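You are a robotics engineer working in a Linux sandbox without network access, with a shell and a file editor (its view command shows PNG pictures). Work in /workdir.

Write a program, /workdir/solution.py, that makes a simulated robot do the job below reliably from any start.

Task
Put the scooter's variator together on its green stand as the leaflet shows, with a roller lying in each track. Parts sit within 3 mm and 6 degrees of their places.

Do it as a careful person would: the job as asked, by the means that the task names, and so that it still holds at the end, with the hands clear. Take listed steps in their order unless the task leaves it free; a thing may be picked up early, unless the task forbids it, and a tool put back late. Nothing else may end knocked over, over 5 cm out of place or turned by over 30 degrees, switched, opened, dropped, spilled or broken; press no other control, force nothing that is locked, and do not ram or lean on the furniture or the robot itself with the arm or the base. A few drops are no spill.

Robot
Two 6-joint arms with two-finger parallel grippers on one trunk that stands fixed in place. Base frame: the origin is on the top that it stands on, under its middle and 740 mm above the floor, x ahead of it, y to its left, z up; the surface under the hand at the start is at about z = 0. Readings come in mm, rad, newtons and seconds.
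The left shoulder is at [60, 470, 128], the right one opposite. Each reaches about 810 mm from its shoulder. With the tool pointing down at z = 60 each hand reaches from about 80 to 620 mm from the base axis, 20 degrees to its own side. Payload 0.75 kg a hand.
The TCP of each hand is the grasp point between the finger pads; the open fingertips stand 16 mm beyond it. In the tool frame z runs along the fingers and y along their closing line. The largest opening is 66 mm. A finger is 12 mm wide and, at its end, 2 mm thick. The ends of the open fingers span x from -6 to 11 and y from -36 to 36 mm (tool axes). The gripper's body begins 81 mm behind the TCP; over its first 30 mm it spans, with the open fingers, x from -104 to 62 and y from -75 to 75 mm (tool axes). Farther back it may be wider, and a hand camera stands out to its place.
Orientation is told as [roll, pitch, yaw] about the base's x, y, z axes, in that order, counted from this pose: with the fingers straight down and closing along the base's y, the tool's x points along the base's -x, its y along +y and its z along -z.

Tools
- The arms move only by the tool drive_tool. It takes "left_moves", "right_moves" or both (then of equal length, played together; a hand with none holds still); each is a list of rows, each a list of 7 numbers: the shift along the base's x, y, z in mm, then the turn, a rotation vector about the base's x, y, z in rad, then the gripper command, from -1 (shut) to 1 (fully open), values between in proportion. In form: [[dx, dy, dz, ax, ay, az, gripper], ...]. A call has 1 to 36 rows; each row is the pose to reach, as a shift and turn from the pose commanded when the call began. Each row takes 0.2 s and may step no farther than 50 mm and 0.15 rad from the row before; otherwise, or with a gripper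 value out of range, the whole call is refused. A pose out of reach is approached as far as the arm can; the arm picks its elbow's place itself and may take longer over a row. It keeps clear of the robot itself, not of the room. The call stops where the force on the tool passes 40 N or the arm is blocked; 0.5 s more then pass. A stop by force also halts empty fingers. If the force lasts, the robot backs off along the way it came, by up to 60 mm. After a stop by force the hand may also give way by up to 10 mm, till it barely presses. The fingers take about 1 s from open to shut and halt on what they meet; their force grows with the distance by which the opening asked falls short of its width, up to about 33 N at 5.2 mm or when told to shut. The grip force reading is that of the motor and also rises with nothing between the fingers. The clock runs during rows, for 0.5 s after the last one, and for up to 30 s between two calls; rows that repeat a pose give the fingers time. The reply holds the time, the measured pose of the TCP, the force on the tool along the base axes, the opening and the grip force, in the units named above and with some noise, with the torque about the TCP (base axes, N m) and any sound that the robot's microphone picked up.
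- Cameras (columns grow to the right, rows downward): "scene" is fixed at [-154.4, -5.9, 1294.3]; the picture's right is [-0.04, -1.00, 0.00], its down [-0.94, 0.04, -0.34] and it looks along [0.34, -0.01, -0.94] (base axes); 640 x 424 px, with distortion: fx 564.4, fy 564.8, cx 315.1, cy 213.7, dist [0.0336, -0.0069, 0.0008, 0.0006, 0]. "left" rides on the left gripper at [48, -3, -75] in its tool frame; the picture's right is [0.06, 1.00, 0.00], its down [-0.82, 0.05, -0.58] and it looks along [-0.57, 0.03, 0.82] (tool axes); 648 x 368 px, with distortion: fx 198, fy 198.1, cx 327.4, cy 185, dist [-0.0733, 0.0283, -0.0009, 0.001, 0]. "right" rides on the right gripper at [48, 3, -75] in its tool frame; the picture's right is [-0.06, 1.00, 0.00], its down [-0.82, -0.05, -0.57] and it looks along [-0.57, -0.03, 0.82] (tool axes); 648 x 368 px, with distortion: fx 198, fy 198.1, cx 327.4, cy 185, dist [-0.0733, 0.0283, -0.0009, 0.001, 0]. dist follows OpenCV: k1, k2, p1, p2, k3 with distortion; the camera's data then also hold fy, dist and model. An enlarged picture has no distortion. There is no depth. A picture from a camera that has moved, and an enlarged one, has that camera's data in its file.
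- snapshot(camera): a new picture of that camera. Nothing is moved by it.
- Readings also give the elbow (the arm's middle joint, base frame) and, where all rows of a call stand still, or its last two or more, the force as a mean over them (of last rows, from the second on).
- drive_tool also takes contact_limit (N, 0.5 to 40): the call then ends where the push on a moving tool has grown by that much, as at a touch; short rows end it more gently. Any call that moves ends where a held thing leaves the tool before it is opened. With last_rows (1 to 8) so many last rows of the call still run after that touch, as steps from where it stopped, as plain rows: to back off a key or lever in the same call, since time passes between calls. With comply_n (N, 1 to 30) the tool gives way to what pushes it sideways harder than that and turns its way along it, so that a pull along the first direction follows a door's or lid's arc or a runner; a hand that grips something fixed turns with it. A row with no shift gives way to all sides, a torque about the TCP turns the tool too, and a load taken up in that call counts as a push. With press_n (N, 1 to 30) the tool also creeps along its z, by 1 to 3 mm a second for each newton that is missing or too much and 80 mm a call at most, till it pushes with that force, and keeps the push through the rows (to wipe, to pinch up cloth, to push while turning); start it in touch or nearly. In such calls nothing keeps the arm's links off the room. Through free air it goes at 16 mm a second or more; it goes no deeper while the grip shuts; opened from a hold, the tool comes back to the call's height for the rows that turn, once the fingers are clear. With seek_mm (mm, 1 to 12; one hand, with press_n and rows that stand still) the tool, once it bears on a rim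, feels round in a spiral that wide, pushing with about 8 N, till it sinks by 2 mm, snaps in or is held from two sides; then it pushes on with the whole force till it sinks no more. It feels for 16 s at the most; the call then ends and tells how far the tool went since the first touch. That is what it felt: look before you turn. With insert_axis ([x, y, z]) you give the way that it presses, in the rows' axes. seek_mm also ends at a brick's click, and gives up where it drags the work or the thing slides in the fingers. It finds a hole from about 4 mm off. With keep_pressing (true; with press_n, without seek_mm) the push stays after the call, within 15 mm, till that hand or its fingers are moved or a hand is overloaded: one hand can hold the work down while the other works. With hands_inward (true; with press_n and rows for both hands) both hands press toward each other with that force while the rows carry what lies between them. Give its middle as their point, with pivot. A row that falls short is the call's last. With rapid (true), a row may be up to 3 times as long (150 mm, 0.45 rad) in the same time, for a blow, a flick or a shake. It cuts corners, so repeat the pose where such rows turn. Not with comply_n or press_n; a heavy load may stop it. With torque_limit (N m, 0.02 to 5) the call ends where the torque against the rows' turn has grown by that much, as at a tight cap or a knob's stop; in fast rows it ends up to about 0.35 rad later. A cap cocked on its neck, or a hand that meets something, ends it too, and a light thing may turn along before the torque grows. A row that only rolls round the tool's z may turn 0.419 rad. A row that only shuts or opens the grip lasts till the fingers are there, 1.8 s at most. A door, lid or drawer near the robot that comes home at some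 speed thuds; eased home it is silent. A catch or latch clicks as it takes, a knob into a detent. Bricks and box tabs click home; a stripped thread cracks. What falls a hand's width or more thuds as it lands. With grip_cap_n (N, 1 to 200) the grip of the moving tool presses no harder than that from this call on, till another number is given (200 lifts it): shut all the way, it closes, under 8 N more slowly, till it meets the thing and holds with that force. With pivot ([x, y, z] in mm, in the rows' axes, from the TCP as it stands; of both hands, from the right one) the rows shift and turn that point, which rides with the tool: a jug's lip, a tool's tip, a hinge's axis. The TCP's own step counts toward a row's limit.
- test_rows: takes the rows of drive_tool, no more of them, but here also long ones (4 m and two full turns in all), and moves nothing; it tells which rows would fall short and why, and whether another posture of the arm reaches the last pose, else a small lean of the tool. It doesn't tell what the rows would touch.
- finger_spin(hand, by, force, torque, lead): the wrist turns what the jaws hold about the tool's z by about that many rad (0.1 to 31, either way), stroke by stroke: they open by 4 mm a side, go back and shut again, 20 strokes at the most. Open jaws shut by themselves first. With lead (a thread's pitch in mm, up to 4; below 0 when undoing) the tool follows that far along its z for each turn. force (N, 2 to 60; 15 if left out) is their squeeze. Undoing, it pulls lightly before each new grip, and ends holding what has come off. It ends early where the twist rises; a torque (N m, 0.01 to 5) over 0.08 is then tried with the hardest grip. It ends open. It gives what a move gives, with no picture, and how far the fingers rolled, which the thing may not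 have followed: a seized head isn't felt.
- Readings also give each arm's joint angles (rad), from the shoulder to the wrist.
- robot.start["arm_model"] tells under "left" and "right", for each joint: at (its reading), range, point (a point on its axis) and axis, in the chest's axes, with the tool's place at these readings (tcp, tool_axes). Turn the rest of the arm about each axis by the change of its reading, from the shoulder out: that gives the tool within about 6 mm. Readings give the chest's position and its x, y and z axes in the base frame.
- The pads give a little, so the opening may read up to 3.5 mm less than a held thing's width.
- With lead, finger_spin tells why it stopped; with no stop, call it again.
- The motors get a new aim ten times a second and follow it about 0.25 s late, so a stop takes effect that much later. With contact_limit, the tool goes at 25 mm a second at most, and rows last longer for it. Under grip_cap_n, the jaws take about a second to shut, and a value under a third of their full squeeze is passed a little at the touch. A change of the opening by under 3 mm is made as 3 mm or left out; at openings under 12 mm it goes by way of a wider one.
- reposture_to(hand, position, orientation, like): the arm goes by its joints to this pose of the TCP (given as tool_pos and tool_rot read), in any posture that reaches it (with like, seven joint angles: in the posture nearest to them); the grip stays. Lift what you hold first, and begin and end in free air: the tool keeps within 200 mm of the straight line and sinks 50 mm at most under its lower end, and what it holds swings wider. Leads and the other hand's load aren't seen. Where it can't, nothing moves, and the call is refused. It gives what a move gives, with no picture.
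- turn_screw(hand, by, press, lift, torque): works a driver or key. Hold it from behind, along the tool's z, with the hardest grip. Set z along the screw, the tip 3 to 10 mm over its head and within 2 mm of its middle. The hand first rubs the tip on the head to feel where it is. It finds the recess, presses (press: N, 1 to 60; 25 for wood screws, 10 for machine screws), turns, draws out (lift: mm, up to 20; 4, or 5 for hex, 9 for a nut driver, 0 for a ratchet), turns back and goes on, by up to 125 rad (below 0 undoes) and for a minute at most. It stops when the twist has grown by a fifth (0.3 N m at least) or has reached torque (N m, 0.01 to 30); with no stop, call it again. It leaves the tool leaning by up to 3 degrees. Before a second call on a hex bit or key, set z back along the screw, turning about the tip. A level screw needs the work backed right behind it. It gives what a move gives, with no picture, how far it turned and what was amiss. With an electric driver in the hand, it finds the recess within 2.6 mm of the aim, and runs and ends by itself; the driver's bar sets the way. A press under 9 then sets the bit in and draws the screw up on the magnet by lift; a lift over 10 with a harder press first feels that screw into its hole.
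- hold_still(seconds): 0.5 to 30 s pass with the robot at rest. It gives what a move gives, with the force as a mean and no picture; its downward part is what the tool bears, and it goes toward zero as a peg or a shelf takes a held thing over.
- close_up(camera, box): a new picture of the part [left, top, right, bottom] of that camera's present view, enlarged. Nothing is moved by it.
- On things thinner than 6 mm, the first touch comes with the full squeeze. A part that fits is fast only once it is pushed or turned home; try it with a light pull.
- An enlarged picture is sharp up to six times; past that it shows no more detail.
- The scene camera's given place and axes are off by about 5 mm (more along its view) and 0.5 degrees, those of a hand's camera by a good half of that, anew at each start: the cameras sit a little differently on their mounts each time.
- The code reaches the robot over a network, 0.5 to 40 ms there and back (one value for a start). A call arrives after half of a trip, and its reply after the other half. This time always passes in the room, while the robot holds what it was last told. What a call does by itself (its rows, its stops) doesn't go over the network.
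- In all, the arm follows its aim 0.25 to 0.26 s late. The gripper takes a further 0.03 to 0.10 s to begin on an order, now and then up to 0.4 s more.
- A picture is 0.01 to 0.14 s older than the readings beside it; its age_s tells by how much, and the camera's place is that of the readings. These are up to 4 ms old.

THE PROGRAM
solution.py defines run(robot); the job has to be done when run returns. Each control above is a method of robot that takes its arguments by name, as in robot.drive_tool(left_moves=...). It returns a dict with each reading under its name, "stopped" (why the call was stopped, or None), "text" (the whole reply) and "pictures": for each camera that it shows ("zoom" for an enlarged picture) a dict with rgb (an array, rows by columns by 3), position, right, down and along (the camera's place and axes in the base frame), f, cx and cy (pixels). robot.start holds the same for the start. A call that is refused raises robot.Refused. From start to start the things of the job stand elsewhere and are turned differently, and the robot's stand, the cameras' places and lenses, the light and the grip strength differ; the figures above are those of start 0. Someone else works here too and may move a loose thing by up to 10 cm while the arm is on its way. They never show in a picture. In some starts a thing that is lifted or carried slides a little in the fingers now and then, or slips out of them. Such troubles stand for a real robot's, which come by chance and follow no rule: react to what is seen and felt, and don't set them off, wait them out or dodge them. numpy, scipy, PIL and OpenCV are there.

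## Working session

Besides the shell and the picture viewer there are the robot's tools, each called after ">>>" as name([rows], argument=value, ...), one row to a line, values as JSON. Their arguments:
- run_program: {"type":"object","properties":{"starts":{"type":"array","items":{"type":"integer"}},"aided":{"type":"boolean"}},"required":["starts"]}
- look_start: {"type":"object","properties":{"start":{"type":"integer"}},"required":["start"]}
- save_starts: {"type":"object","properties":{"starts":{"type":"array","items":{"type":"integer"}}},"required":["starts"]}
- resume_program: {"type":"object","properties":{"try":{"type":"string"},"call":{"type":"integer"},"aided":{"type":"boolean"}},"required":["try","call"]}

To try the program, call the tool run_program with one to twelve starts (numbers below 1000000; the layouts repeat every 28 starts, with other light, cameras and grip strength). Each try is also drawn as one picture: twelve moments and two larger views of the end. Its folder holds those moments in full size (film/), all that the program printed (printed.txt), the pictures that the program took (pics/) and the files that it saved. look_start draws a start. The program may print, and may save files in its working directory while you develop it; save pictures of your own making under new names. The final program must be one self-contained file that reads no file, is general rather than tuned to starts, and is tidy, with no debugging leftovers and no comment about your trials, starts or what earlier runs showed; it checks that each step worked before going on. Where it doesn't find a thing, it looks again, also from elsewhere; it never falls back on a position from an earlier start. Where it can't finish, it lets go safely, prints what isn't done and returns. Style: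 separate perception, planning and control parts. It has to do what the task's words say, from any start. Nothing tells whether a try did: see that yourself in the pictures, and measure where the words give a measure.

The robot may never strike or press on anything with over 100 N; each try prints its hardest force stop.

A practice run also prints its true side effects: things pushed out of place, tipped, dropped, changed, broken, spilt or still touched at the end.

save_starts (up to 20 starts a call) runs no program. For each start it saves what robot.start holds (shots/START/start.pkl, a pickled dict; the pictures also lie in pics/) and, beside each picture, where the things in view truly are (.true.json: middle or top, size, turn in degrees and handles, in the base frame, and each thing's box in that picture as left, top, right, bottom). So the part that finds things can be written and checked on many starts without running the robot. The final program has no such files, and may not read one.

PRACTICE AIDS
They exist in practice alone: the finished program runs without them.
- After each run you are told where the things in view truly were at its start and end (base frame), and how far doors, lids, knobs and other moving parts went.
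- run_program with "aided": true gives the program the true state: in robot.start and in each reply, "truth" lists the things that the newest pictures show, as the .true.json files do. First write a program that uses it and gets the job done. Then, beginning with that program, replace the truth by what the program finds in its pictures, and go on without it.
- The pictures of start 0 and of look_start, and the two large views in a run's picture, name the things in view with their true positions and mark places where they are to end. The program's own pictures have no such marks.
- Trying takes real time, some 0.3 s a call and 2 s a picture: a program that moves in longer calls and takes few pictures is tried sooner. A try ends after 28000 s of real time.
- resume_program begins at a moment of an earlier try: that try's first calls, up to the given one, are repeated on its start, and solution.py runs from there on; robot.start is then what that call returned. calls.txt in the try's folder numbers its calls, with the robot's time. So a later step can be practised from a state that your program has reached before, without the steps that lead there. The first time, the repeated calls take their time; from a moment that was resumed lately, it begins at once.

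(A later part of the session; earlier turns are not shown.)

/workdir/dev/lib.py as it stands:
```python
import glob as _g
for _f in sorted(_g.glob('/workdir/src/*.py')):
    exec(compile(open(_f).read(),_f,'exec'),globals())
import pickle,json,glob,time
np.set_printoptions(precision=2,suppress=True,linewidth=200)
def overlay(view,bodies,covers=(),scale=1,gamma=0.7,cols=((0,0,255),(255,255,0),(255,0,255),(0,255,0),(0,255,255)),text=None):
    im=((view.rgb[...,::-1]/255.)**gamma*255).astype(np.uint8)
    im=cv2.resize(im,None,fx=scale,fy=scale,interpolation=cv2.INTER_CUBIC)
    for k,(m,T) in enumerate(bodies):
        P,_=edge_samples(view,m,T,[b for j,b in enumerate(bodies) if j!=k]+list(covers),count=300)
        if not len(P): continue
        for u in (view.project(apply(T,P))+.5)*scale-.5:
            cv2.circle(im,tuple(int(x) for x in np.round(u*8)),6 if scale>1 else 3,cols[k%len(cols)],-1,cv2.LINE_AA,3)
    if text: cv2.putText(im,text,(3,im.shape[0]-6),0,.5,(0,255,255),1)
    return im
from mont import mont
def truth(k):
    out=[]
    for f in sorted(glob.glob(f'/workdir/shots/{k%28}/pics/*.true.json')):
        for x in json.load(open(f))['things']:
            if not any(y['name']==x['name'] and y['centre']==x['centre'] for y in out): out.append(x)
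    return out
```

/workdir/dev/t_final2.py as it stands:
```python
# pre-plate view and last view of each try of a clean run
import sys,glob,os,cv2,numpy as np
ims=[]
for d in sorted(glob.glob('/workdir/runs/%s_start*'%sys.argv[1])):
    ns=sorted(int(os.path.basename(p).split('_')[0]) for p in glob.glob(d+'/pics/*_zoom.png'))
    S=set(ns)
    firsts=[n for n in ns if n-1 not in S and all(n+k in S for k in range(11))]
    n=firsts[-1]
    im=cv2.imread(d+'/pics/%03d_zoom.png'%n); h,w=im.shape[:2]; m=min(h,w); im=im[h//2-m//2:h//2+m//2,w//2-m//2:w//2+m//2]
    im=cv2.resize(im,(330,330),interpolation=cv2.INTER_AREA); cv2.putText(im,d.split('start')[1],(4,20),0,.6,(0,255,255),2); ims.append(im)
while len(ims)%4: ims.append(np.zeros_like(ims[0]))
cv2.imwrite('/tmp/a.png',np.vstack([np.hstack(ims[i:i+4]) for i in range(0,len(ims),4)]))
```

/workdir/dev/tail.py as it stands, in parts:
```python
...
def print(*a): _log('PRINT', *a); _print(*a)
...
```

View /tmp/b.png

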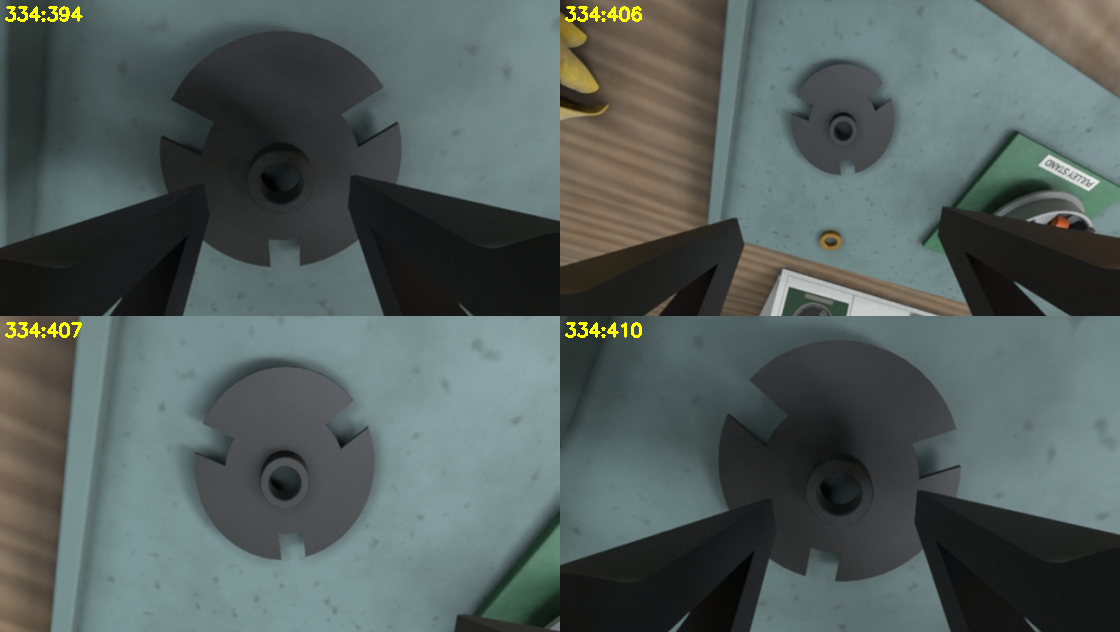

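```bash
cd /workdir && grep -n -i "no way\|setback\|trouble" runs/063_start1135/log.txt | head; n=$(grep -n -i "no way" runs/063_start1135/log.txt | head -1 | cut -d: -f1); sed -n "$((n-14)),$((n+30))p" runs/063_start1135/log.txt | sed 's/  */ /g' | cut -c1-170
```

```text
171:185   231 PRINT Setback: there is no way to take a roller
173 220 down (0.5,-0.9,-0.2) bias (0,-3,2,1,-2,-1)
174 220 held roller d(2.1,-0.1,0.9) turn(1.7,-2.9,0.2) w 12.8 best 0.90
175 220 pulley (0.3,0.1,0.3) -0.1 0.78 399
176 223 down (-1.1,0.3,0.6) bias (0,-1,0,1,-0,-1)
177 223 held roller d(-0.0,0.0,0.2) turn(-0.1,2.6,0.0) w 12.8 best 0.91
178 223 pulley (0.8,0.1,0.4) -0.1 0.75 346
179 226 trim (0.01,0.05,-0.06)
179 226 align (-0.1,-0.1,-0.1) 6.4 (0.1,-0.5,0.1)
180 228 dip (-0.8,-1.1,0.8) z 60.1 F (-1,-2,-1)
181 228 held@ roller d(0.1,-0.0,-0.1) turn(-0.0,-1.3,-0.0) w 12.8 best 0.96
181 228 HOME roller True
182 229 grip 16.4 -> 16.8
184 231 pulley (0.6,0.2,0.4) -0.0 0.79 441
185 231 seat roller True (0.6,0.8,0.4) (0.4,0.1,-0.1) best 0.93 n 381
185 231 PRINT Setback: there is no way to take a roller
192 239 rec roller (-117,268,14) -> (-118.3,264.1,16.9) z(-0.9,0.3,0.1) yaw 92 fit 0.60 449 col 0.97
194 243 PLAN roller right lean 20 open 25 cost 0.87 tips (-118,263,20) spot False way 1
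195 248 down (-2.4,1.3,-1.3) bias (0,-2,1,0,1,0)
196 248 hov roller (-118,264,17) -> (-119.2,262.6,17.1) z(-0.9,0.3,-0.0) yaw 65 fit 0.80 367 col 0.99
196 248 PLAN roller right lean 20 open 25 cost 0.49 tips (-120,262,20) spot False way 1
197 252 down (-0.6,1.4,-0.7) bias (0,-3,2,0,4,0)
198 255 trim (0.11,1.53,0.03)
198 255 align (0.0,1.1,0.0) -0.7 (-0.5,-0.3,-0.0)
199 257 lower (1.0,0.9,0.5) z 20.5 F (2,7,-1)
200 258 grip 0.0 -> 12.8
202 264 down (-1.0,-0.2,0.4) bias (0,-2,1,0,1,-0)
203 264 held roller d(0.8,0.0,-0.1) turn(0.2,-1.5,-0.0) w 12.8 best 0.86
204 264 pulley (0.4,0.2,0.6) -0.3 0.80 375
205 266 down (0.5,-0.0,-0.4) bias (0,-4,2,0,0,-0)
206 266 held roller d(-0.1,0.0,0.1) turn(0.0,1.1,-0.1) w 12.8 best 0.92
207 266 pulley (0.6,-0.2,0.8) -0.3 0.78 316
208 269 trim (0.23,0.32,-0.02)
208 269 align (0.3,0.2,-0.0) 5.5 (-0.3,-0.1,0.0)
209 271 dip (0.1,-0.9,1.3) z 60.6 F (2,1,0)
210 271 held@ roller d(0.1,-0.0,-0.1) turn(0.1,-4.5,0.0) w 12.8 best 0.96
210 271 HOME roller True
211 272 grip 16.4 -> 16.6
213 274 pulley (0.5,0.1,0.7) -0.2 0.79 426
214 274 seat roller True (0.5,0.7,0.2) (0.3,1.7,-0.8) best 0.91 n 381
215 274 PLAN slide right lean 0 open 22 cost 0.20 tips (45,110,17) spot False way 2
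216 280 down (0.2,-0.6,-0.1) bias (0,-3,1,0,1,-0)
217 280 hov slide (45,110,16) -> (46.8,111.8,17.2) z(-0.0,0.0,1.0) yaw -163 fit 0.78 722 col 0.89
218 280 PLAN slide right lean 0 open 22 cost 0.10 tips (47,112,18) spot False way 1
219 284 trim (-0.41,-0.73,0.01)
219 284 align (-0.1,-0.6,-0.0) -1.3 (1.6,-1.1,0.0)
```

>>> run_program(starts=[346,347,348,349,350,351,352,353,354,355,356,357])

```text
start 346: the program ran to its end; ended at 771 s after 474 calls; force stops 0; side effects: none; picture: runs/065_start346/film.png
truly, at the start (base frame, mm): pulley boss middle [234.0, 63.0, 29.0], turned -94.0 degrees; roller weight middle [214.0, -59.0, 18.0], turned -48.0 degrees; roller weight middle [185.0, -1.0, 7.0], turned 122.0 degrees; roller weight middle [195.0, 212.0, 9.0], turned 65.0 degrees; roller weight middle [183.0, -164.0, 7.0], turned -57.0 degrees; roller weight middle [173.0, 159.0, 9.0], turned 18.0 degrees; roller weight middle [241.0, 196.0, 18.0], turned -59.0 degrees; slide piece middle [433.0, 39.0, 17.0], turned 151.0 degrees; slide piece middle [443.0, 209.0, 17.0], turned -158.0 degrees; slide piece middle [365.0, 149.0, 17.0], turned -122.0 degrees; ramp plate middle [310.0, -295.0, 23.0], turned -90.0 degrees; thrust collar middle [364.0, -221.0, 13.0], turned -173.0 degrees; variator pulley middle [325.0, -80.0, 47.0], turned -90.0 degrees; variator job board middle [340.0, -80.0, 15.0], turned -90.0 degrees; leaflet middle [598.0, -62.0, 133.0], turned -92.0 degrees
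truly, at the end (base frame, mm): pulley boss middle [325.0, -80.0, 44.0], turned -130.0 degrees; roller weight middle [337.0, -59.0, 54.0], turned -120.0 degrees; roller weight middle [313.0, -59.0, 54.0], turned -60.0 degrees; roller weight middle [338.0, -101.0, 54.0], turned -61.0 degrees; roller weight middle [349.0, -80.0, 54.0], turned 0.0 degrees; roller weight middle [300.0, -80.0, 54.0], turned 0.0 degrees; roller weight middle [312.0, -102.0, 54.0], turned -120.0 degrees; slide piece middle [356.0, -62.0, 62.0], turned 30.0 degrees; slide piece middle [325.0, -115.0, 62.0], turned -90.0 degrees; slide piece middle [294.0, -62.0, 62.0], turned 150.0 degrees; ramp plate middle [325.0, -80.0, 69.0], turned -90.0 degrees; thrust collar middle [325.0, -80.0, 78.0], turned -144.0 degrees; yellow cloth middle [304.0, -578.0, 20.0], its own corners [[371.0, -480.0, 1.0], [299.0, -541.0, 1.0], [166.0, -579.0, 1.0], [406.0, -653.0, 1.0]], 32% lying open; variator pulley middle [325.0, -80.0, 47.0], turned -90.0 degrees; variator job board middle [340.0, -80.0, 15.0], turned -90.0 degrees
The variator is put together.

start 347: the program ran to its end; ended at 579 s after 395 calls; force stops 0; side effects: none; picture: runs/065_start347/film.png
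truly, at the start (base frame, mm): pulley boss middle [288.0, -76.0, 28.0], turned -23.0 degrees; roller weight middle [216.0, -263.0, 18.0], turned -6.0 degrees; roller weight middle [169.0, -226.0, 9.0], turned 86.0 degrees; roller weight middle [247.0, 104.0, 18.0], turned 170.0 degrees; roller weight middle [60.0, -100.0, 9.0], turned -65.0 degrees; roller weight middle [127.0, -128.0, 9.0], turned -130.0 degrees; roller weight middle [315.0, 75.0, 18.0], turned -90.0 degrees; slide piece middle [369.0, -282.0, 17.0], turned 112.0 degrees; slide piece middle [453.0, -5.0, 17.0], turned 116.0 degrees; slide piece middle [405.0, 59.0, 17.0], turned 77.0 degrees; ramp plate middle [310.0, -395.0, 23.0], turned -90.0 degrees; variator pulley middle [325.0, -180.0, 47.0], turned -90.0 degrees; variator job board middle [340.0, -180.0, 15.0], turned -90.0 degrees; leaflet middle [590.0, -232.0, 133.0], turned -89.0 degrees
truly, at the end (base frame, mm): pulley boss middle [326.0, -179.0, 44.0], turned -31.0 degrees; roller weight middle [350.0, -180.0, 54.0], turned 0.0 degrees; roller weight middle [338.0, -157.0, 54.0], turned 60.0 degrees; roller weight middle [338.0, -201.0, 54.0], turned 120.0 degrees; roller weight middle [313.0, -159.0, 54.0], turned -60.0 degrees; roller weight middle [313.0, -200.0, 54.0], turned -121.0 degrees; slide piece middle [356.0, -161.0, 62.0], turned 30.0 degrees; slide piece middle [295.0, -161.0, 62.0], turned 150.0 degrees; slide piece middle [325.0, -214.0, 62.0], turned -90.0 degrees; ramp plate middle [325.0, -179.0, 69.0], turned -90.0 degrees; thrust collar middle [326.0, -179.0, 78.0], turned 97.0 degrees; variator pulley middle [325.0, -179.0, 47.0], turned -90.0 degrees; variator job board middle [340.0, -180.0, 15.0],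 turned -90.0 degrees; yellow cloth middle [304.0, -678.0, 20.0], its own corners [[371.0, -580.0, 1.0], [299.0, -641.0, 1.0], [166.0, -679.0, 1.0], [406.0, -753.0, 1.0]], 32% lying open; leaflet middle [590.0, -232.0, 133.0], turned -89.0 degrees
The variator is put together.

start 348: the program ran to its end; ended at 764 s after 467 calls; force stops 0; side effects: none; picture: runs/065_start348/film.png
truly, at the start (base frame, mm): pulley boss middle [174.0, -37.0, 28.0], turned 169.0 degrees; roller weight middle [133.0, 44.0, 7.0], turned 60.0 degrees; roller weight middle [157.0, 88.0, 18.0], turned 45.0 degrees; roller weight middle [290.0, 191.0, 18.0], turned 2.0 degrees; roller weight middle [222.0, 66.0, 18.0], turned 33.0 degrees; roller weight middle [88.0, 33.0, 9.0], turned -21.0 degrees; roller weight middle [158.0, 175.0, 18.0], turned 10.0 degrees; slide piece middle [394.0, -177.0, 17.0], turned -38.0 degrees; slide piece middle [316.0, 146.0, 17.0], turned -169.0 degrees; slide piece middle [340.0, 318.0, 8.0], turned 152.0 degrees; ramp plate middle [260.0, -295.0, 23.0], turned -90.0 degrees; thrust collar middle [375.0, -255.0, 13.0], turned -178.0 degrees; yellow cloth middle [254.0, -578.0, 20.0], its own corners [[321.0, -480.0, 1.0], [249.0, -541.0, 1.0], [116.0, -579.0, 1.0], [356.0, -653.0, 1.0]], 32% lying open; variator pulley middle [275.0, -80.0, 47.0], turned -90.0 degrees; leaflet middle [550.0, -68.0, 133.0], turned -91.0 degrees; variator job board middle [290.0, -80.0, 15.0], turned -90.0 degrees
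truly, at the end (base frame, mm): pulley boss middle [275.0, -80.0, 44.0], turned 166.0 degrees; roller weight middle [251.0, -80.0, 54.0], turned 0.0 degrees; roller weight middle [287.0, -100.0, 54.0], turned 120.0 degrees; roller weight middle [263.0, -59.0, 54.0], turned 121.0 degrees; roller weight middle [262.0, -101.0, 54.0], turned 60.0 degrees; slide piece middle [306.0, -62.0, 62.0], turned 30.0 degrees; slide piece middle [244.0, -63.0, 62.0], turned 150.0 degrees; slide piece middle [275.0, -115.0, 62.0], turned -90.0 degrees; ramp plate middle [275.0, -79.0, 69.0], turned -90.0 degrees; thrust collar middle [275.0, -80.0, 78.0], turned -147.0 degrees; yellow cloth middle [254.0, -578.0, 20.0], its own corners [[321.0, -480.0, 1.0], [249.0, -541.0, 1.0], [116.0, -579.0, 1.0], [356.0, -653.0, 1.0]], 32% lying open; variator pulley middle [275.0, -80.0, 47.0], turned -90.0 degrees; variator job board middle [290.0, -80.0, 15.0], turned -90.0 degrees; leaflet middle [550.0, -68.0, 133.0], turned -91.0 degrees
Setback: a slide is not where it was
The variator is put together.

start 349: the program ran to its end; ended at 571 s after 393 calls; force stops 0; side effects: none; picture: runs/065_start349/film.png
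truly, at the start (base frame, mm): pulley boss middle [304.0, 1.0, 29.0], turned -115.0 degrees; roller weight middle [291.0, -256.0, 18.0], turned -76.0 degrees; roller weight middle [184.0, -107.0, 7.0], turned -76.0 degrees; roller weight middle [284.0, 151.0, 18.0], turned -178.0 degrees; roller weight middle [215.0, 51.0, 18.0], turned 102.0 degrees; roller weight middle [271.0, 108.0, 18.0], turned 30.0 degrees; roller weight middle [319.0, 154.0, 18.0], turned 91.0 degrees; slide piece middle [450.0, -246.0, 17.0], turned 103.0 degrees; slide piece middle [409.0, 233.0, 8.0], turned -120.0 degrees; slide piece middle [435.0, 125.0, 17.0], turned 150.0 degrees; ramp plate middle [310.0, -345.0, 23.0], turned -90.0 degrees; thrust collar middle [381.0, -305.0, 13.0], turned -19.0 degrees; variator pulley middle [325.0, -130.0, 47.0], turned -90.0 degrees; variator job board middle [340.0, -130.0, 15.0], turned -90.0 degrees; leaflet middle [632.0, -154.0, 133.0], turned -90.0 degrees
truly, at the end (base frame, mm): pulley boss middle [325.0, -130.0, 44.0], turned -115.0 degrees; roller weight middle [350.0, -130.0, 54.0], turned 179.0 degrees; roller weight middle [337.0, -108.0, 54.0], turned -120.0 degrees; roller weight middle [312.0, -151.0, 54.0], turned 61.0 degrees; roller weight middle [313.0, -108.0, 54.0], turned 121.0 degrees; roller weight middle [301.0, -130.0, 54.0], turned 0.0 degrees; roller weight middle [337.0, -151.0, 54.0], turned 120.0 degrees; slide piece middle [355.0, -112.0, 62.0], turned 30.0 degrees; slide piece middle [325.0, -165.0, 62.0], turned -90.0 degrees; slide piece middle [295.0, -112.0, 62.0], turned 150.0 degrees; ramp plate middle [325.0, -129.0, 69.0], turned -90.0 degrees; thrust collar middle [325.0, -130.0, 78.0], turned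 7.0 degrees; yellow cloth middle [304.0, -627.0, 20.0], its own corners [[372.0, -530.0, 1.0], [299.0, -591.0, 1.0], [166.0, -629.0, 1.0], [406.0, -703.0, 1.0]], 32% lying open; variator pulley middle [325.0, -130.0, 47.0], turned -90.0 degrees; variator job board middle [340.0, -130.0, 15.0], turned -90.0 degrees; leaflet middle [632.0, -154.0, 133.0], turned -90.0 degrees
The variator is put together.

start 350: the program ran to its end; ended at 695 s after 474 calls; force stops 0; side effects: none; picture: runs/065_start350/film.png
truly, at the start (base frame, mm): pulley boss middle [155.0, -262.0, 19.0], turned 58.0 degrees; roller weight middle [183.0, -82.0, 9.0], turned 115.0 degrees; roller weight middle [126.0, 98.0, 9.0], turned -16.0 degrees; roller weight middle [280.0, 146.0, 18.0], turned -114.0 degrees; roller weight middle [185.0, 73.0, 9.0], turned 178.0 degrees; roller weight middle [315.0, 65.0, 18.0], turned -90.0 degrees; roller weight middle [342.0, 155.0, 18.0], turned 34.0 degrees; slide piece middle [451.0, -40.0, 17.0], turned -39.0 degrees; slide piece middle [442.0, 255.0, 8.0], turned -120.0 degrees; slide piece middle [484.0, 124.0, 6.0], turned -100.0 degrees; ramp plate middle [310.0, -345.0, 23.0], turned -90.0 degrees; thrust collar middle [410.0, -291.0, 13.0], turned 52.0 degrees; variator pulley middle [325.0, -130.0, 47.0], turned -90.0 degrees; variator job board middle [340.0, -130.0, 15.0], turned -90.0 degrees; leaflet middle [613.0, -152.0, 133.0], turned -87.0 degrees
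truly, at the end (base frame, mm): pulley boss middle [325.0, -130.0, 44.0], turned 45.0 degrees; roller weight middle [349.0, -131.0, 54.0], turned 0.0 degrees; roller weight middle [301.0, -130.0, 54.0], turned 0.0 degrees; roller weight middle [312.0, -152.0, 54.0], turned -118.0 degrees; roller weight middle [336.0, -109.0, 54.0], turned -120.0 degrees; roller weight middle [313.0, -109.0, 54.0], turned -60.0 degrees; roller weight middle [337.0, -152.0, 54.0], turned 120.0 degrees; slide piece middle [355.0, -113.0, 62.0], turned 30.0 degrees; slide piece middle [325.0, -166.0, 62.0], turned -90.0 degrees; slide piece middle [294.0, -113.0, 62.0], turned 150.0 degrees; ramp plate middle [325.0, -130.0, 69.0], turned -90.0 degrees; thrust collar middle [324.0, -131.0, 78.0], turned 80.0 degrees; yellow cloth middle [304.0, -628.0, 20.0], its own corners [[371.0, -530.0, 1.0], [299.0, -591.0, 1.0], [166.0, -629.0, 1.0], [406.0, -703.0, 1.0]], 32% lying open; variator pulley middle [325.0, -130.0, 47.0], turned -90.0 degrees; variator job board middle [340.0, -130.0, 15.0], turned -90.0 degrees; leaflet middle [613.0, -152.0, 133.0], turned -87.0 degrees
Setback: a roller is not where it was
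The variator is put together.

start 351: the program ran to its end; ended at 535 s after 385 calls; force stops 0; side effects: none; picture: runs/065_start351/film.png
truly, at the start (base frame, mm): pulley boss middle [103.0, -96.0, 19.0], turned 137.0 degrees; roller weight middle [216.0, -140.0, 18.0], turned -22.0 degrees; roller weight middle [208.0, -242.0, 18.0], turned 51.0 degrees; roller weight middle [250.0, 125.0, 18.0], turned -90.0 degrees; roller weight middle [217.0, 24.0, 18.0], turned -160.0 degrees; roller weight middle [290.0, 55.0, 18.0], turned -66.0 degrees; roller weight middle [208.0, 135.0, 18.0], turned -109.0 degrees; slide piece middle [371.0, -20.0, 17.0], turned -163.0 degrees; slide piece middle [371.0, 128.0, 17.0], turned 65.0 degrees; slide piece middle [509.0, 183.0, 8.0], turned 39.0 degrees; ramp plate middle [310.0, -345.0, 23.0], turned -90.0 degrees; thrust collar middle [451.0, -109.0, 13.0], turned 80.0 degrees; variator pulley middle [325.0, -130.0, 47.0], turned -90.0 degrees; variator job board middle [340.0, -130.0, 15.0], turned -90.0 degrees; leaflet middle [612.0, -72.0, 133.0], turned -95.0 degrees
truly, at the end (base frame, mm): roller weight middle [337.0, -109.0, 54.0], turned 60.0 degrees; roller weight middle [349.0, -130.0, 54.0], turned 0.0 degrees; roller weight middle [313.0, -152.0, 54.0], turned -121.0 degrees; roller weight middle [313.0, -108.0, 54.0], turned -60.0 degrees; roller weight middle [301.0, -130.0, 54.0], turned 0.0 degrees; roller weight middle [337.0, -150.0, 54.0], turned -60.0 degrees; slide piece middle [356.0, -112.0, 62.0], turned 30.0 degrees; slide piece middle [295.0, -113.0, 62.0], turned 150.0 degrees; slide piece middle [325.0, -165.0, 62.0], turned -90.0 degrees; ramp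 plate middle [325.0, -130.0, 69.0], turned -91.0 degrees; thrust collar middle [325.0, -130.0, 78.0], turned 75.0 degrees; yellow cloth middle [304.0, -628.0, 20.0], its own corners [[371.0, -530.0, 1.0], [299.0, -591.0, 1.0], [166.0, -629.0, 1.0], [406.0, -703.0, 1.0]], 32% lying open; variator pulley middle [325.0, -130.0, 47.0], turned -90.0 degrees; variator job board middle [340.0, -130.0, 15.0], turned -90.0 degrees
Setback: there is no way to take a roller
Setback: a slide is not where it was
The variator is put together.

start 352: the program ran to its end; ended at 581 s after 389 calls; force stops 0; side effects: none; picture: runs/065_start352/film.png
truly, at the start (base frame, mm): pulley boss middle [134.0, -76.0, 19.0], turned -175.0 degrees; roller weight middle [99.0, 13.0, 9.0], turned 89.0 degrees; roller weight middle [229.0, -142.0, 18.0], turned 32.0 degrees; roller weight middle [227.0, 85.0, 18.0], turned 103.0 degrees; roller weight middle [230.0, -248.0, 18.0], turned -10.0 degrees; roller weight middle [292.0, -69.0, 18.0], turned -142.0 degrees; roller weight middle [280.0, 106.0, 18.0], turned -176.0 degrees; slide piece middle [463.0, -217.0, 17.0], turned -151.0 degrees; slide piece middle [379.0, 92.0, 17.0], turned -41.0 degrees; slide piece middle [377.0, 165.0, 8.0], turned -24.0 degrees; ramp plate middle [310.0, -395.0, 23.0], turned -90.0 degrees; thrust collar middle [425.0, -273.0, 13.0], turned -179.0 degrees; variator pulley middle [325.0, -180.0, 47.0], turned -90.0 degrees; variator job board middle [340.0, -180.0, 15.0], turned -90.0 degrees; leaflet middle [619.0, -233.0, 133.0], turned -92.0 degrees
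truly, at the end (base frame, mm): roller weight middle [337.0, -159.0, 54.0], turned 61.0 degrees; roller weight middle [313.0, -200.0, 54.0], turned 60.0 degrees; roller weight middle [349.0, -180.0, 54.0], turned 0.0 degrees; roller weight middle [313.0, -159.0, 54.0], turned -60.0 degrees; roller weight middle [337.0, -201.0, 54.0], turned 120.0 degrees; slide piece middle [356.0, -162.0, 62.0], turned 30.0 degrees; slide piece middle [294.0, -162.0, 62.0], turned 149.0 degrees; slide piece middle [325.0, -216.0, 62.0], turned -90.0 degrees; ramp plate middle [325.0, -180.0, 69.0], turned -90.0 degrees; thrust collar middle [325.0, -180.0, 78.0], turned -140.0 degrees; variator pulley middle [325.0, -180.0, 47.0], turned -90.0 degrees; variator job board middle [340.0, -180.0, 15.0], turned -90.0 degrees; yellow cloth middle [304.0, -678.0, 20.0], its own corners [[371.0, -580.0, 1.0], [299.0, -641.0, 1.0], [166.0, -679.0, 1.0], [406.0, -753.0, 1.0]], 32% lying open; leaflet middle [619.0, -233.0, 133.0], turned -92.0 degrees
Setback: a roller is not where it was
The variator is put together.

start 353: the program ran to its end; ended at 590 s after 400 calls; force stops 0; side effects: none; picture: runs/065_start353/film.png
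truly, at the start (base frame, mm): pulley boss middle [284.0, -66.0, 28.0], turned -9.0 degrees; roller weight middle [183.0, -41.0, 9.0], turned -69.0 degrees; roller weight middle [229.0, -258.0, 18.0], turned 136.0 degrees; roller weight middle [325.0, 139.0, 9.0], turned -177.0 degrees; roller weight middle [215.0, -202.0, 18.0], turned -35.0 degrees; roller weight middle [265.0, 13.0, 18.0], turned 165.0 degrees; roller weight middle [312.0, 108.0, 18.0], turned -102.0 degrees; slide piece middle [428.0, -86.0, 17.0], turned -113.0 degrees; slide piece middle [387.0, 51.0, 17.0], turned 31.0 degrees; slide piece middle [428.0, 79.0, 17.0], turned -62.0 degrees; ramp plate middle [310.0, -395.0, 23.0], turned -90.0 degrees; thrust collar middle [423.0, -292.0, 13.0], turned 75.0 degrees; variator pulley middle [325.0, -180.0, 47.0], turned -90.0 degrees; variator job board middle [340.0, -180.0, 15.0], turned -90.0 degrees; leaflet middle [622.0, -93.0, 133.0], turned -91.0 degrees
truly, at the end (base frame, mm): pulley boss middle [325.0, -180.0, 44.0], turned -13.0 degrees; roller weight middle [313.0, -159.0, 54.0], turned -60.0 degrees; roller weight middle [349.0, -180.0, 54.0], turned 0.0 degrees; roller weight middle [337.0, -201.0, 54.0], turned 120.0 degrees; roller weight middle [337.0, -158.0, 54.0], turned 62.0 degrees; roller weight middle [301.0, -180.0, 54.0], turned 0.0 degrees; roller weight middle [313.0, -201.0, 54.0], turned -120.0 degrees; slide piece middle [356.0, -162.0, 62.0], turned 30.0 degrees; slide piece middle [294.0, -162.0, 62.0], turned 150.0 degrees; slide piece middle [325.0, -215.0, 62.0], turned -90.0 degrees; ramp plate middle [325.0, -180.0, 69.0], turned -90.0 degrees; thrust collar middle [325.0, -180.0, 78.0], turned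 105.0 degrees; variator pulley middle [325.0, -180.0, 47.0], turned -90.0 degrees; variator job board middle [340.0, -180.0, 15.0], turned -90.0 degrees; yellow cloth middle [304.0, -677.0, 20.0], its own corners [[372.0, -580.0, 1.0], [300.0, -641.0, 1.0], [166.0, -679.0, 1.0], [406.0, -753.0, 1.0]], 32% lying open
The variator is put together.

start 354: the program ran to its end; ended at 643 s after 417 calls; force stops 0; side effects: none; picture: runs/065_start354/film.png
truly, at the start (base frame, mm): pulley boss middle [214.0, -93.0, 28.0], turned 89.0 degrees; roller weight middle [283.0, -29.0, 18.0], turned 115.0 degrees; roller weight middle [210.0, -245.0, 18.0], turned 158.0 degrees; roller weight middle [283.0, 67.0, 18.0], turned -38.0 degrees; roller weight middle [213.0, -3.0, 18.0], turned 121.0 degrees; roller weight middle [245.0, 47.0, 18.0], turned 87.0 degrees; roller weight middle [320.0, 102.0, 18.0], turned 138.0 degrees; slide piece middle [492.0, -86.0, 6.0], turned 177.0 degrees; slide piece middle [470.0, -1.0, 17.0], turned -153.0 degrees; slide piece middle [363.0, 65.0, 17.0], turned 85.0 degrees; ramp plate middle [310.0, -395.0, 23.0], turned -90.0 degrees; thrust collar middle [463.0, -331.0, 13.0], turned 145.0 degrees; variator pulley middle [325.0, -180.0, 47.0], turned -90.0 degrees; variator job board middle [340.0, -180.0, 15.0], turned -90.0 degrees; leaflet middle [611.0, -193.0, 133.0], turned -92.0 degrees
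truly, at the end (base frame, mm): pulley boss middle [325.0, -180.0, 44.0], turned 62.0 degrees; roller weight middle [313.0, -159.0, 54.0], turned 120.0 degrees; roller weight middle [350.0, -180.0, 54.0], turned -180.0 degrees; roller weight middle [312.0, -201.0, 54.0], turned 62.0 degrees; roller weight middle [337.0, -159.0, 54.0], turned 60.0 degrees; roller weight middle [301.0, -180.0, 54.0], turned 0.0 degrees; roller weight middle [337.0, -201.0, 54.0], turned -60.0 degrees; slide piece middle [356.0, -162.0, 62.0], turned 30.0 degrees; slide piece middle [325.0, -215.0, 62.0], turned -90.0 degrees; slide piece middle [295.0, -162.0, 62.0], turned 150.0 degrees; ramp plate middle [325.0, -180.0, 69.0], turned -90.0 degrees; thrust collar middle [325.0, -180.0, 78.0], turned 175.0 degrees; variator pulley middle [325.0, -180.0, 47.0], turned -90.0 degrees; variator job board middle [340.0, -180.0, 15.0], turned -90.0 degrees; yellow cloth middle [304.0, -677.0, 20.0], its own corners [[372.0, -580.0, 1.0], [300.0, -641.0, 1.0], [166.0, -679.0, 1.0], [406.0, -753.0, 1.0]], 32% lying open; leaflet middle [611.0, -193.0, 133.0], turned -92.0 degrees
The variator is put together.

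start 355: the program ran to its end; ended at 623 s after 417 calls; force stops 0; side effects: none; picture: runs/065_start355/film.png
truly, at the start (base frame, mm): pulley boss middle [124.0, -150.0, 19.0], turned -36.0 degrees; roller weight middle [247.0, -188.0, 18.0], turned -89.0 degrees; roller weight middle [167.0, 118.0, 9.0], turned 116.0 degrees; roller weight middle [223.0, 177.0, 18.0], turned -168.0 degrees; roller weight middle [288.0, -207.0, 18.0], turned -97.0 degrees; roller weight middle [212.0, 141.0, 18.0], turned -117.0 degrees; roller weight middle [232.0, 207.0, 18.0], turned 177.0 degrees; slide piece middle [429.0, -198.0, 17.0], turned 92.0 degrees; slide piece middle [382.0, 153.0, 17.0], turned 134.0 degrees; slide piece middle [463.0, 126.0, 17.0], turned -173.0 degrees; ramp plate middle [310.0, -295.0, 23.0], turned -90.0 degrees; thrust collar middle [448.0, -133.0, 13.0], turned -55.0 degrees; variator pulley middle [325.0, -80.0, 47.0], turned -90.0 degrees; variator job board middle [340.0, -80.0, 15.0], turned -90.0 degrees; leaflet middle [614.0, -62.0, 133.0], turned -93.0 degrees
truly, at the end (base frame, mm): roller weight middle [313.0, -59.0, 54.0], turned 120.0 degrees; roller weight middle [312.0, -101.0, 54.0], turned -120.0 degrees; roller weight middle [337.0, -102.0, 54.0], turned 120.0 degrees; slide piece middle [356.0, -62.0, 62.0], turned 30.0 degrees; slide piece middle [295.0, -62.0, 62.0], turned 150.0 degrees; slide piece middle [325.0, -115.0, 62.0], turned -90.0 degrees; ramp plate middle [325.0, -79.0, 69.0], turned -90.0 degrees; thrust collar middle [325.0, -80.0, 78.0], turned -30.0 degrees; yellow cloth middle [304.0, -577.0, 20.0], its own corners [[372.0, -480.0, 1.0], [299.0, -541.0, 1.0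], [166.0, -579.0, 1.0], [406.0, -653.0, 1.0]], 32% lying open; variator pulley middle [325.0, -80.0, 47.0], turned -90.0 degrees; variator job board middle [340.0, -80.0, 15.0], turned -90.0 degrees
The variator is put together.

start 356: the program ran to its end; ended at 638 s after 424 calls; force stops 0; side effects: none; picture: runs/065_start356/film.png
truly, at the start (base frame, mm): pulley boss middle [84.0, -30.0, 19.0], turned -77.0 degrees; roller weight middle [46.0, 65.0, 9.0], turned -149.0 degrees; roller weight middle [156.0, 91.0, 18.0], turned -89.0 degrees; roller weight middle [249.0, 207.0, 18.0], turned -165.0 degrees; roller weight middle [159.0, -172.0, 18.0], turned 25.0 degrees; roller weight middle [113.0, 33.0, 9.0], turned -51.0 degrees; roller weight middle [170.0, 193.0, 18.0], turned -168.0 degrees; slide piece middle [405.0, -74.0, 17.0], turned 176.0 degrees; slide piece middle [421.0, 104.0, 17.0], turned -62.0 degrees; slide piece middle [369.0, 82.0, 17.0], turned 157.0 degrees; ramp plate middle [260.0, -295.0, 23.0], turned -90.0 degrees; thrust collar middle [405.0, -219.0, 13.0], turned 28.0 degrees; variator pulley middle [275.0, -80.0, 47.0], turned -90.0 degrees; variator job board middle [290.0, -80.0, 15.0], turned -90.0 degrees; leaflet middle [552.0, -26.0, 133.0], turned -93.0 degrees
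truly, at the end (base frame, mm): pulley boss middle [275.0, -80.0, 44.0], turned -108.0 degrees; roller weight middle [250.0, -80.0, 54.0], turned 180.0 degrees; roller weight middle [288.0, -102.0, 54.0], turned 120.0 degrees; roller weight middle [300.0, -80.0, 54.0], turned 0.0 degrees; roller weight middle [287.0, -58.0, 54.0], turned -120.0 degrees; roller weight middle [263.0, -101.0, 54.0], turned -121.0 degrees; slide piece middle [306.0, -62.0, 62.0], turned 30.0 degrees; slide piece middle [275.0, -116.0, 62.0], turned -90.0 degrees; slide piece middle [244.0, -62.0, 62.0], turned 150.0 degrees; ramp plate middle [275.0, -80.0, 69.0], turned -90.0 degrees; thrust collar middle [275.0, -80.0, 78.0], turned 59.0 degrees; yellow cloth middle [254.0, -578.0, 20.0], its own corners [[321.0, -480.0, 1.0], [249.0, -541.0, 1.0], [116.0, -579.0, 1.0], [356.0, -653.0, 1.0]], 32% lying open; variator pulley middle [275.0, -80.0, 47.0], turned -90.0 degrees; variator job board middle [290.0, -80.0, 15.0], turned -90.0 degrees
The variator is put together.

start 357: the program ran to its end; ended at 640 s after 424 calls; force stops 0; side effects: none; picture: runs/065_start357/film.png
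truly, at the start (base frame, mm): pulley boss middle [173.0, -40.0, 10.0], turned -90.0 degrees; roller weight middle [210.0, -177.0, 18.0], turned -44.0 degrees; roller weight middle [186.0, 7.0, 7.0], turned 126.0 degrees; roller weight middle [294.0, 157.0, 18.0], turned 149.0 degrees; roller weight middle [133.0, -195.0, 9.0], turned -105.0 degrees; roller weight middle [292.0, -23.0, 18.0], turned -106.0 degrees; roller weight middle [254.0, 157.0, 18.0], turned 65.0 degrees; slide piece middle [349.0, -255.0, 17.0], turned 69.0 degrees; slide piece middle [488.0, 191.0, 8.0], turned -140.0 degrees; slide piece middle [385.0, 218.0, 8.0], turned 147.0 degrees; ramp plate middle [310.0, -345.0, 23.0], turned -90.0 degrees; thrust collar middle [455.0, -192.0, 13.0], turned 92.0 degrees; variator pulley middle [325.0, -130.0, 47.0], turned -90.0 degrees; variator job board middle [340.0, -130.0, 15.0], turned -90.0 degrees; leaflet middle [611.0, -164.0, 133.0], turned -95.0 degrees
truly, at the end (base frame, mm): pulley boss middle [325.0, -130.0, 44.0], turned 76.0 degrees; roller weight middle [337.0, -108.0, 54.0], turned -119.0 degrees; roller weight middle [313.0, -109.0, 54.0], turned -60.0 degrees; roller weight middle [337.0, -152.0, 54.0], turned 120.0 degrees; roller weight middle [349.0, -130.0, 54.0], turned 180.0 degrees; roller weight middle [300.0, -131.0, 54.0], turned 180.0 degrees; roller weight middle [312.0, -151.0, 54.0], turned 60.0 degrees; slide piece middle [355.0, -112.0, 62.0], turned 30.0 degrees; slide piece middle [325.0, -165.0, 62.0], turned -90.0 degrees; slide piece middle [294.0, -113.0, 62.0], turned 150.0 degrees; ramp plate middle [325.0, -130.0, 69.0], turned -89.0 degrees; thrust collar middle [325.0, -130.0, 78.0], turned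 121.0 degrees; yellow cloth middle [304.0, -627.0, 20.0], its own corners [[372.0, -530.0, 1.0], [299.0, -591.0, 1.0], [166.0, -629.0, 1.0], [406.0, -703.0, 1.0]], 32% lying open; variator pulley middle [325.0, -130.0, 47.0], turned -90.0 degrees; variator job board middle [340.0, -130.0, 15.0], turned -90.0 degrees; leaflet middle [611.0, -164.0, 133.0], turned -95.0 degrees
The variator is put together.
```

```bash
cd /workdir && sed -i 's/firsts=\[n for n in ns if n-1 not in S and all(n+k in S for k in range(11))\]/firsts=[n for n in ns if n-1 not in S and all(n+k in S for k in range(10))]/' dev/t_final2.py && cd dev && python t_final2.py 065; cd ..; grep -n "rec roller" runs/063_start1135/log.txt | sed 's/  */ /g' | cut -c1-150; grep -n "PLAN" runs/063_start1135/log.txt | sed 's/  */ /g' | cut -c1-150 | head -20; cat dev/replay.py | head -60
```

```text
12: 23 21 rec roller (-77,252,14) -> (-76.5,252.7,18.6) z(1.0,0.0,-0.0) yaw -171 fit 0.76 277 col 0.98
13: 24 21 rec roller (-34,183,14) -> (-36.3,183.7,17.7) z(0.9,0.4,-0.0) yaw -154 fit 0.55 374 col 0.93
14: 25 21 rec roller (-122,263,14) -> (-121.1,270.5,9.0) z(1.0,-0.3,0.0) yaw -5 fit 0.64 315 col 0.92
15: 26 21 rec roller (-114,156,14) -> (-109.4,154.0,16.6) z(-0.3,0.9,0.0) yaw 118 fit 0.68 408 col 0.96
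16: 27 21 rec roller (134,18,14) -> None fit 0.29 262 col 0.00
17: 28 21 rec roller (116,22,14) -> None fit 0.45 245 col 0.00
22: 36 26 rec roller (-104,-10,14) -> (-107.1,-10.2,17.9) z(0.4,0.9,0.1) yaw 107 fit 0.64 368 col 0.97
23: 37 26 rec roller (-119,-115,14) -> (-115.3,-112.5,19.6) z(-0.8,0.6,-0.0) yaw -118 fit 0.68 364 col 0.95
172:192 239 rec roller (-117,268,14) -> (-118.3,264.1,16.9) z(-0.9,0.3,0.1) yaw 92 fit 0.60 449 col 0.97
33: 59 48 PLAN boss right lean 0 open 32 cost 0.13 tips (-223,33,31) spot False way 1
36: 62 52 PLAN boss right lean 0 open 32 cost 0.02 tips (-221,30,29) spot False way 1
57: 82 82 PLAN roller right lean 0 open 25 cost 0.09 tips (-115,-113,23) spot False way 1
60: 84 86 PLAN roller right lean 0 open 25 cost 0.01 tips (-115,-114,21) spot False way 1
79:102 109 PLAN roller right lean 0 open 25 cost 0.20 tips (-107,-10,21) spot False way 2
82:104 113 PLAN roller right lean 0 open 25 cost 0.10 tips (-107,-13,21) spot False way 1
102:123 140 PLAN roller right lean 0 open 25 cost 0.13 tips (-109,154,20) spot False way 1
105:125 143 PLAN roller right lean 0 open 25 cost 0.04 tips (-108,153,20) spot False way 1
124:143 167 PLAN roller right lean 10 open 25 cost 0.44 tips (-36,183,21) spot False way 1
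127:145 170 PLAN roller right lean 10 open 25 cost 0.31 tips (-35,184,22) spot False way 1
149:166 202 PLAN roller right lean 20 open 25 cost 0.64 tips (-76,252,21) spot False way 1
152:168 208 PLAN roller right lean 20 open 25 cost 0.47 tips (-77,252,20) spot False way 1
173:194 243 PLAN roller right lean 20 open 25 cost 0.87 tips (-118,263,20) spot False way 1
176:196 248 PLAN roller right lean 20 open 25 cost 0.49 tips (-120,262,20) spot False way 1
196:215 274 PLAN slide right lean 0 open 22 cost 0.20 tips (45,110,17) spot False way 2
199:218 280 PLAN slide right lean 0 open 22 cost 0.10 tips (47,112,18) spot False way 1
218:237 316 PLAN slide left lean 0 open 22 cost 0.24 tips (44,257,15) spot (-101,118,9) way 1
221:240 321 PLAN slide left lean 0 open 22 cost 0.07 tips (46,256,17) spot (-101,118,9) way 1
231:252 345 PLAN slide right lean 0 open 22 cost 0.17 tips (-101,116,20) spot False way 1
234:255 350 PLAN slide right lean 0 open 22 cost 0.01 tips (-103,116,17) spot False way 1
from lib import *
import sys,os
def load(run):
    R=pickle.load(open(f'/workdir/runs/{run}/rec.pkl','rb'))
    for r in R: r['run']=run
    return R
import functools
@functools.lru_cache(None)
def pics(run):
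    calls=[int(l.split()[0]) for l in open(f'/workdir/runs/{run}/calls.txt') if l.split()[-1] in('close_up','snapshot')]
    fs=sorted((f for f in glob.glob(f'/workdir/runs/{run}/pics/*.png') if not os.path.basename(f).startswith('000')),key=lambda f:int(os.path.basename(f).split('_')[0]))
    assert len(fs)==len(calls),(len(fs),len(calls))
    return dict(zip(calls,fs))
def view_of(r):
    d=r['view']; f=pics(r['run'])[d['n']]
    P=d['pose']; v=View(dict(rgb=cv2.imread(f)[...,::-1].copy(),f=d['f'][0],fy=d['f'][1],cx=d['centre'][0],cy=d['centre'][1],dist=d['dist'],position=P[:3,3],right=P[:3,0],down=P[:3,1],along=P[:3,2]))
    v.covers=[(finger_mesh(d['width']),d['hic'])]; return v
def M(kind): return PULLEY if kind=='pulley' else MESHES[kind]
def others_of(r): return [(M(k),T) for k,T in r.get('others',[])]
def scene_of(r):
    s=Scene(); o=r.get('others',[]); s.loose=[Part(k,T) for k,T in o if k!='pulley']; s.pulley=next((T for k,T in o if k=='pulley'),np.eye(4)); return s
def draw(r,v=None,out='same',text=''):
    v=v or view_of(r); out=r['out'] if isinstance(out,str) else out
    b=[(M(r['kind']),inv(v.pose)@out)] if out is not None and 'kind' in r else []
    im=overlay(v,b,v.covers+[(m,inv(v.pose)@T) for m,T in others_of(r)],text=f"{r['run']} {r['view']['n']} {r['op']} {r.get('kind')} {text}")
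    if 'spot' in r: cv2.drawMarker(im,tuple(int(x) for x in v.pixels_of(r['spot'])),(255,0,255),cv2.MARKER_CROSS,10)
    return im
if __name__=='__main__':
    ims=[]
    for a in sys.argv[1:]:
        run,ns=a.split(':'); R=load(run)
        for n in map(int,ns.split(',')):
            rs=[r for r in R if r['view']['n']==n]; r=next((r for r in rs if r['out'] is not None),rs[0]); ims.append(draw(r))
    mont(ims,'/tmp/a.png',3,scale=0.8)
```

View /tmp/a.png

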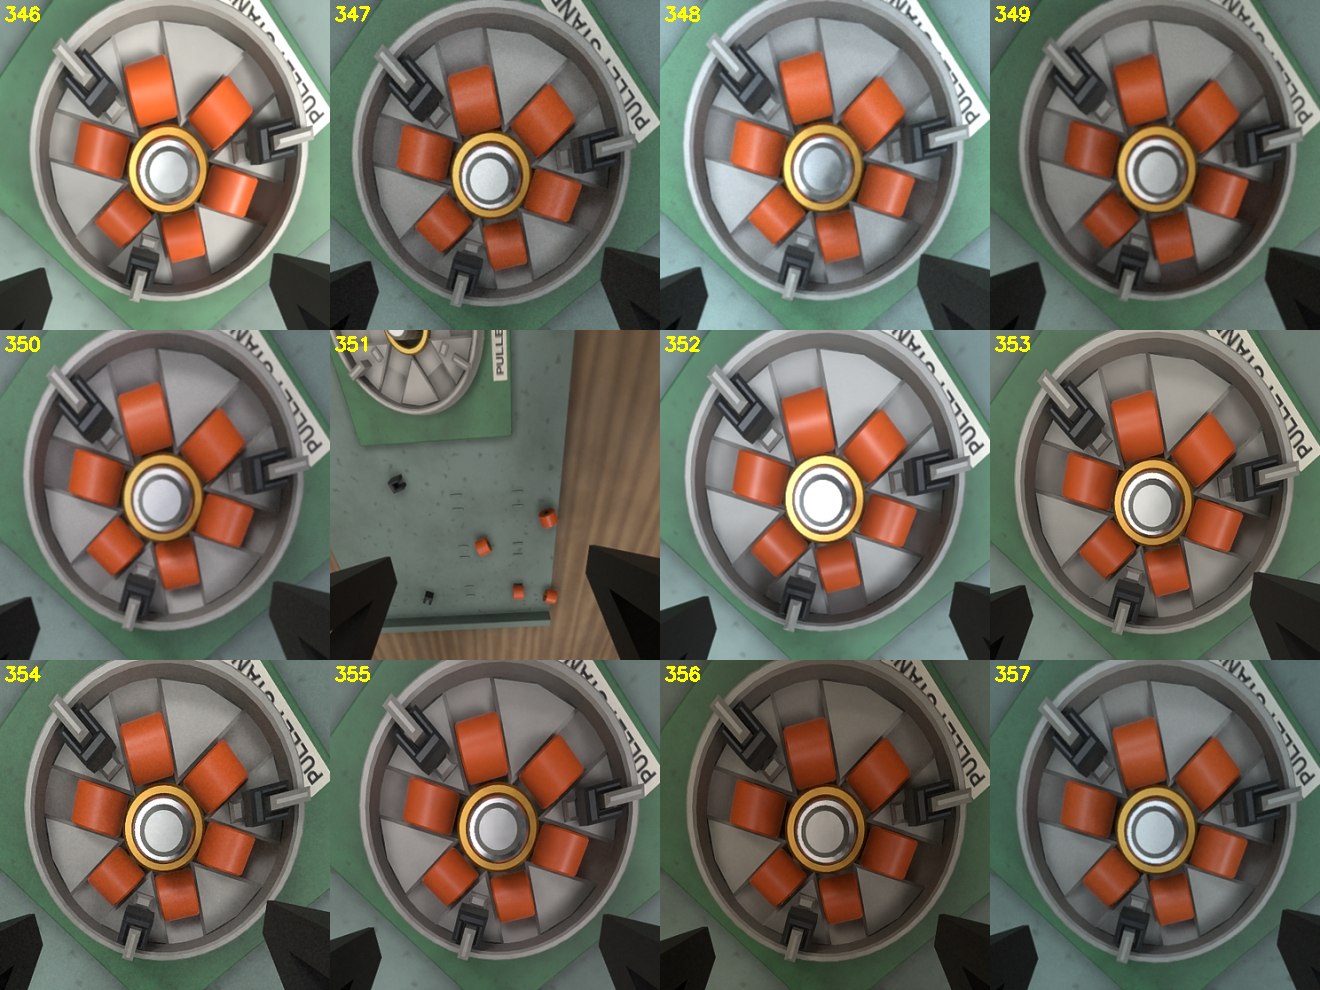

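```bash
cd /workdir && python - <<'E'
import glob,os,collections,re
tot=collections.Counter(); 
for d in sorted(glob.glob('runs/0[3-9]*_start*')):
    p=d+'/printed.txt'
    if not os.path.exists(p): continue
    s=int(d.split('start')[1].split('_')[0]); L=[l.strip() for l in open(p) if l.startswith('Setback')]
    nw=[l for l in L if 'no way to take' in l]
    if nw or s%28==15: print(d,s%28,len(nw),[l[9:45] for l in L][:6])
E
python - <<'E'
import cv2,numpy as np,glob,os
d='/workdir/runs/065_start351'
ns=sorted(int(os.path.basename(p).split('_')[0]) for p in glob.glob(d+'/pics/*_zoom.png')); S=set(ns)
fs=[n for n in ns if n-1 not in S and all(n+k in S for k in range(8))]; print(fs)
im=cv2.imread(d+'/pics/%03d_zoom.png'%fs[-1]); cv2.imwrite('/tmp/b.png',cv2.resize(im,None,fx=.7,fy=.7,interpolation=cv2.INTER_AREA))
E
```

```text
runs/036_start257 5 2 ['the right arm was stopped: stopped i', 'there is no way to take a plate', 'a boss is not where it was', 'a boss is not where it was', 'the right arm was stopped: stopped i', 'there is no way to take a plate']
runs/043_start267 15 1 ['there is no way to take a roller']
runs/043_start275 23 6 ['a boss is not where it was', 'there is no way to take a boss', 'there is no way to take a boss', 'there is no way to take a boss', 'there is no way to take a boss', 'there is no way to take a boss']
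runs/044_start276 24 10 ['a roller is not where it was', 'there is no way to take a roller', 'there is no way to take a roller', 'there is no way to take a roller', 'there is no way to take a roller', 'no loose roller is in sight']
runs/046_start295 15 1 ['there is no way to take a roller']
runs/048_start323 15 1 ['there is no way to take a roller']
runs/050_start15 15 1 ['injected', 'injected', 'there is no way to take a roller', 'injected', 'injected', 'injected']
runs/050_start20 20 2 ['injected', 'injected', 'there is no way to take a roller', 'there is no way to take a roller', 'injected', 'injected']
runs/050_start21 21 3 ['a boss is not where it was', 'injected', 'injected', 'the fingers missed a boss', 'there is no way to take a boss', 'the right arm was stopped: stopped i']
runs/051_start10 10 2 ['injected', 'injected', 'a roller is not where it was', 'there is no way to take a roller', 'there is no way to take a roller', 'injected']
runs/062_start1186 10 1 ['there is no way to take a roller']
runs/062_start130 18 1 ['a slide looks different each time', 'a slide looks different each time', 'a slide looks different each time', 'there is no way to take a slide']
runs/063_start1135 15 1 ['there is no way to take a roller']
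runs/065_start351 15 1 ['there is no way to take a roller', 'a slide is not where it was']
[22]
```

View /tmp/b.png

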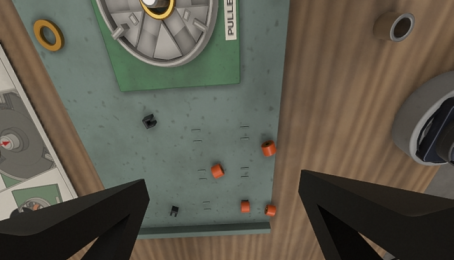

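```bash
cd /workdir && python - <<'E'
import cv2,numpy as np,glob,os
d='/workdir/runs/065_start351'
L=[l.split() for l in open(d+'/calls.txt')]
shots=[(int(l[0]),float(l[1])) for l in L if l[-1] in('close_up','snapshot')]
fs=sorted((f for f in glob.glob(d+'/pics/*.png') if not os.path.basename(f).startswith('000')),key=lambda f:int(os.path.basename(f).split('_')[0]))
print(len(shots),len(fs),fs[-1])
S={n for n,_ in shots}; firsts=[n for n in sorted(S) if n-1 not in S and all(n+k in S for k in range(11))]; print(firsts)
print([os.path.basename(f).split('_')[0] for f in fs[-40:]])
print(' '.join(l[0]+':'+l[-1][:5] for l in L[-75:]))
E
```

```text
152 152 /workdir/runs/065_start351/pics/427_zoom.png
[19, 329]
['319', '326', '334', '340', '341', '344', '352', '353', '355', '356', '361', '364', '365', '369', '370', '371', '372', '373', '374', '376', '377', '378', '379', '380', '383', '389', '390', '392', '393', '396', '400', '401', '404', '411', '412', '414', '415', '423', '426', '427']
311:drive 312:close 313:close 314:drive 315:close 316:close 317:drive 318:drive 319:drive 320:drive 321:close 322:drive 323:drive 324:close 325:close 326:test_ 327:drive 328:drive 329:close 330:close 331:close 332:close 333:close 334:close 335:close 336:close 337:close 338:close 339:close 340:test_ 341:drive 342:close 343:drive 344:drive 345:drive 346:drive 347:drive 348:close 349:close 350:drive 351:close 352:close 353:drive 354:drive 355:close 356:drive 357:drive 358:close 359:close 360:test_ 361:drive 362:close 363:test_ 364:drive 365:drive 366:drive 367:drive 368:drive 369:close 370:close 371:drive 372:close 373:close 374:drive 375:drive 376:drive 377:drive 378:drive 379:drive 380:close 381:drive 382:drive 383:close 384:close 385:drive
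```

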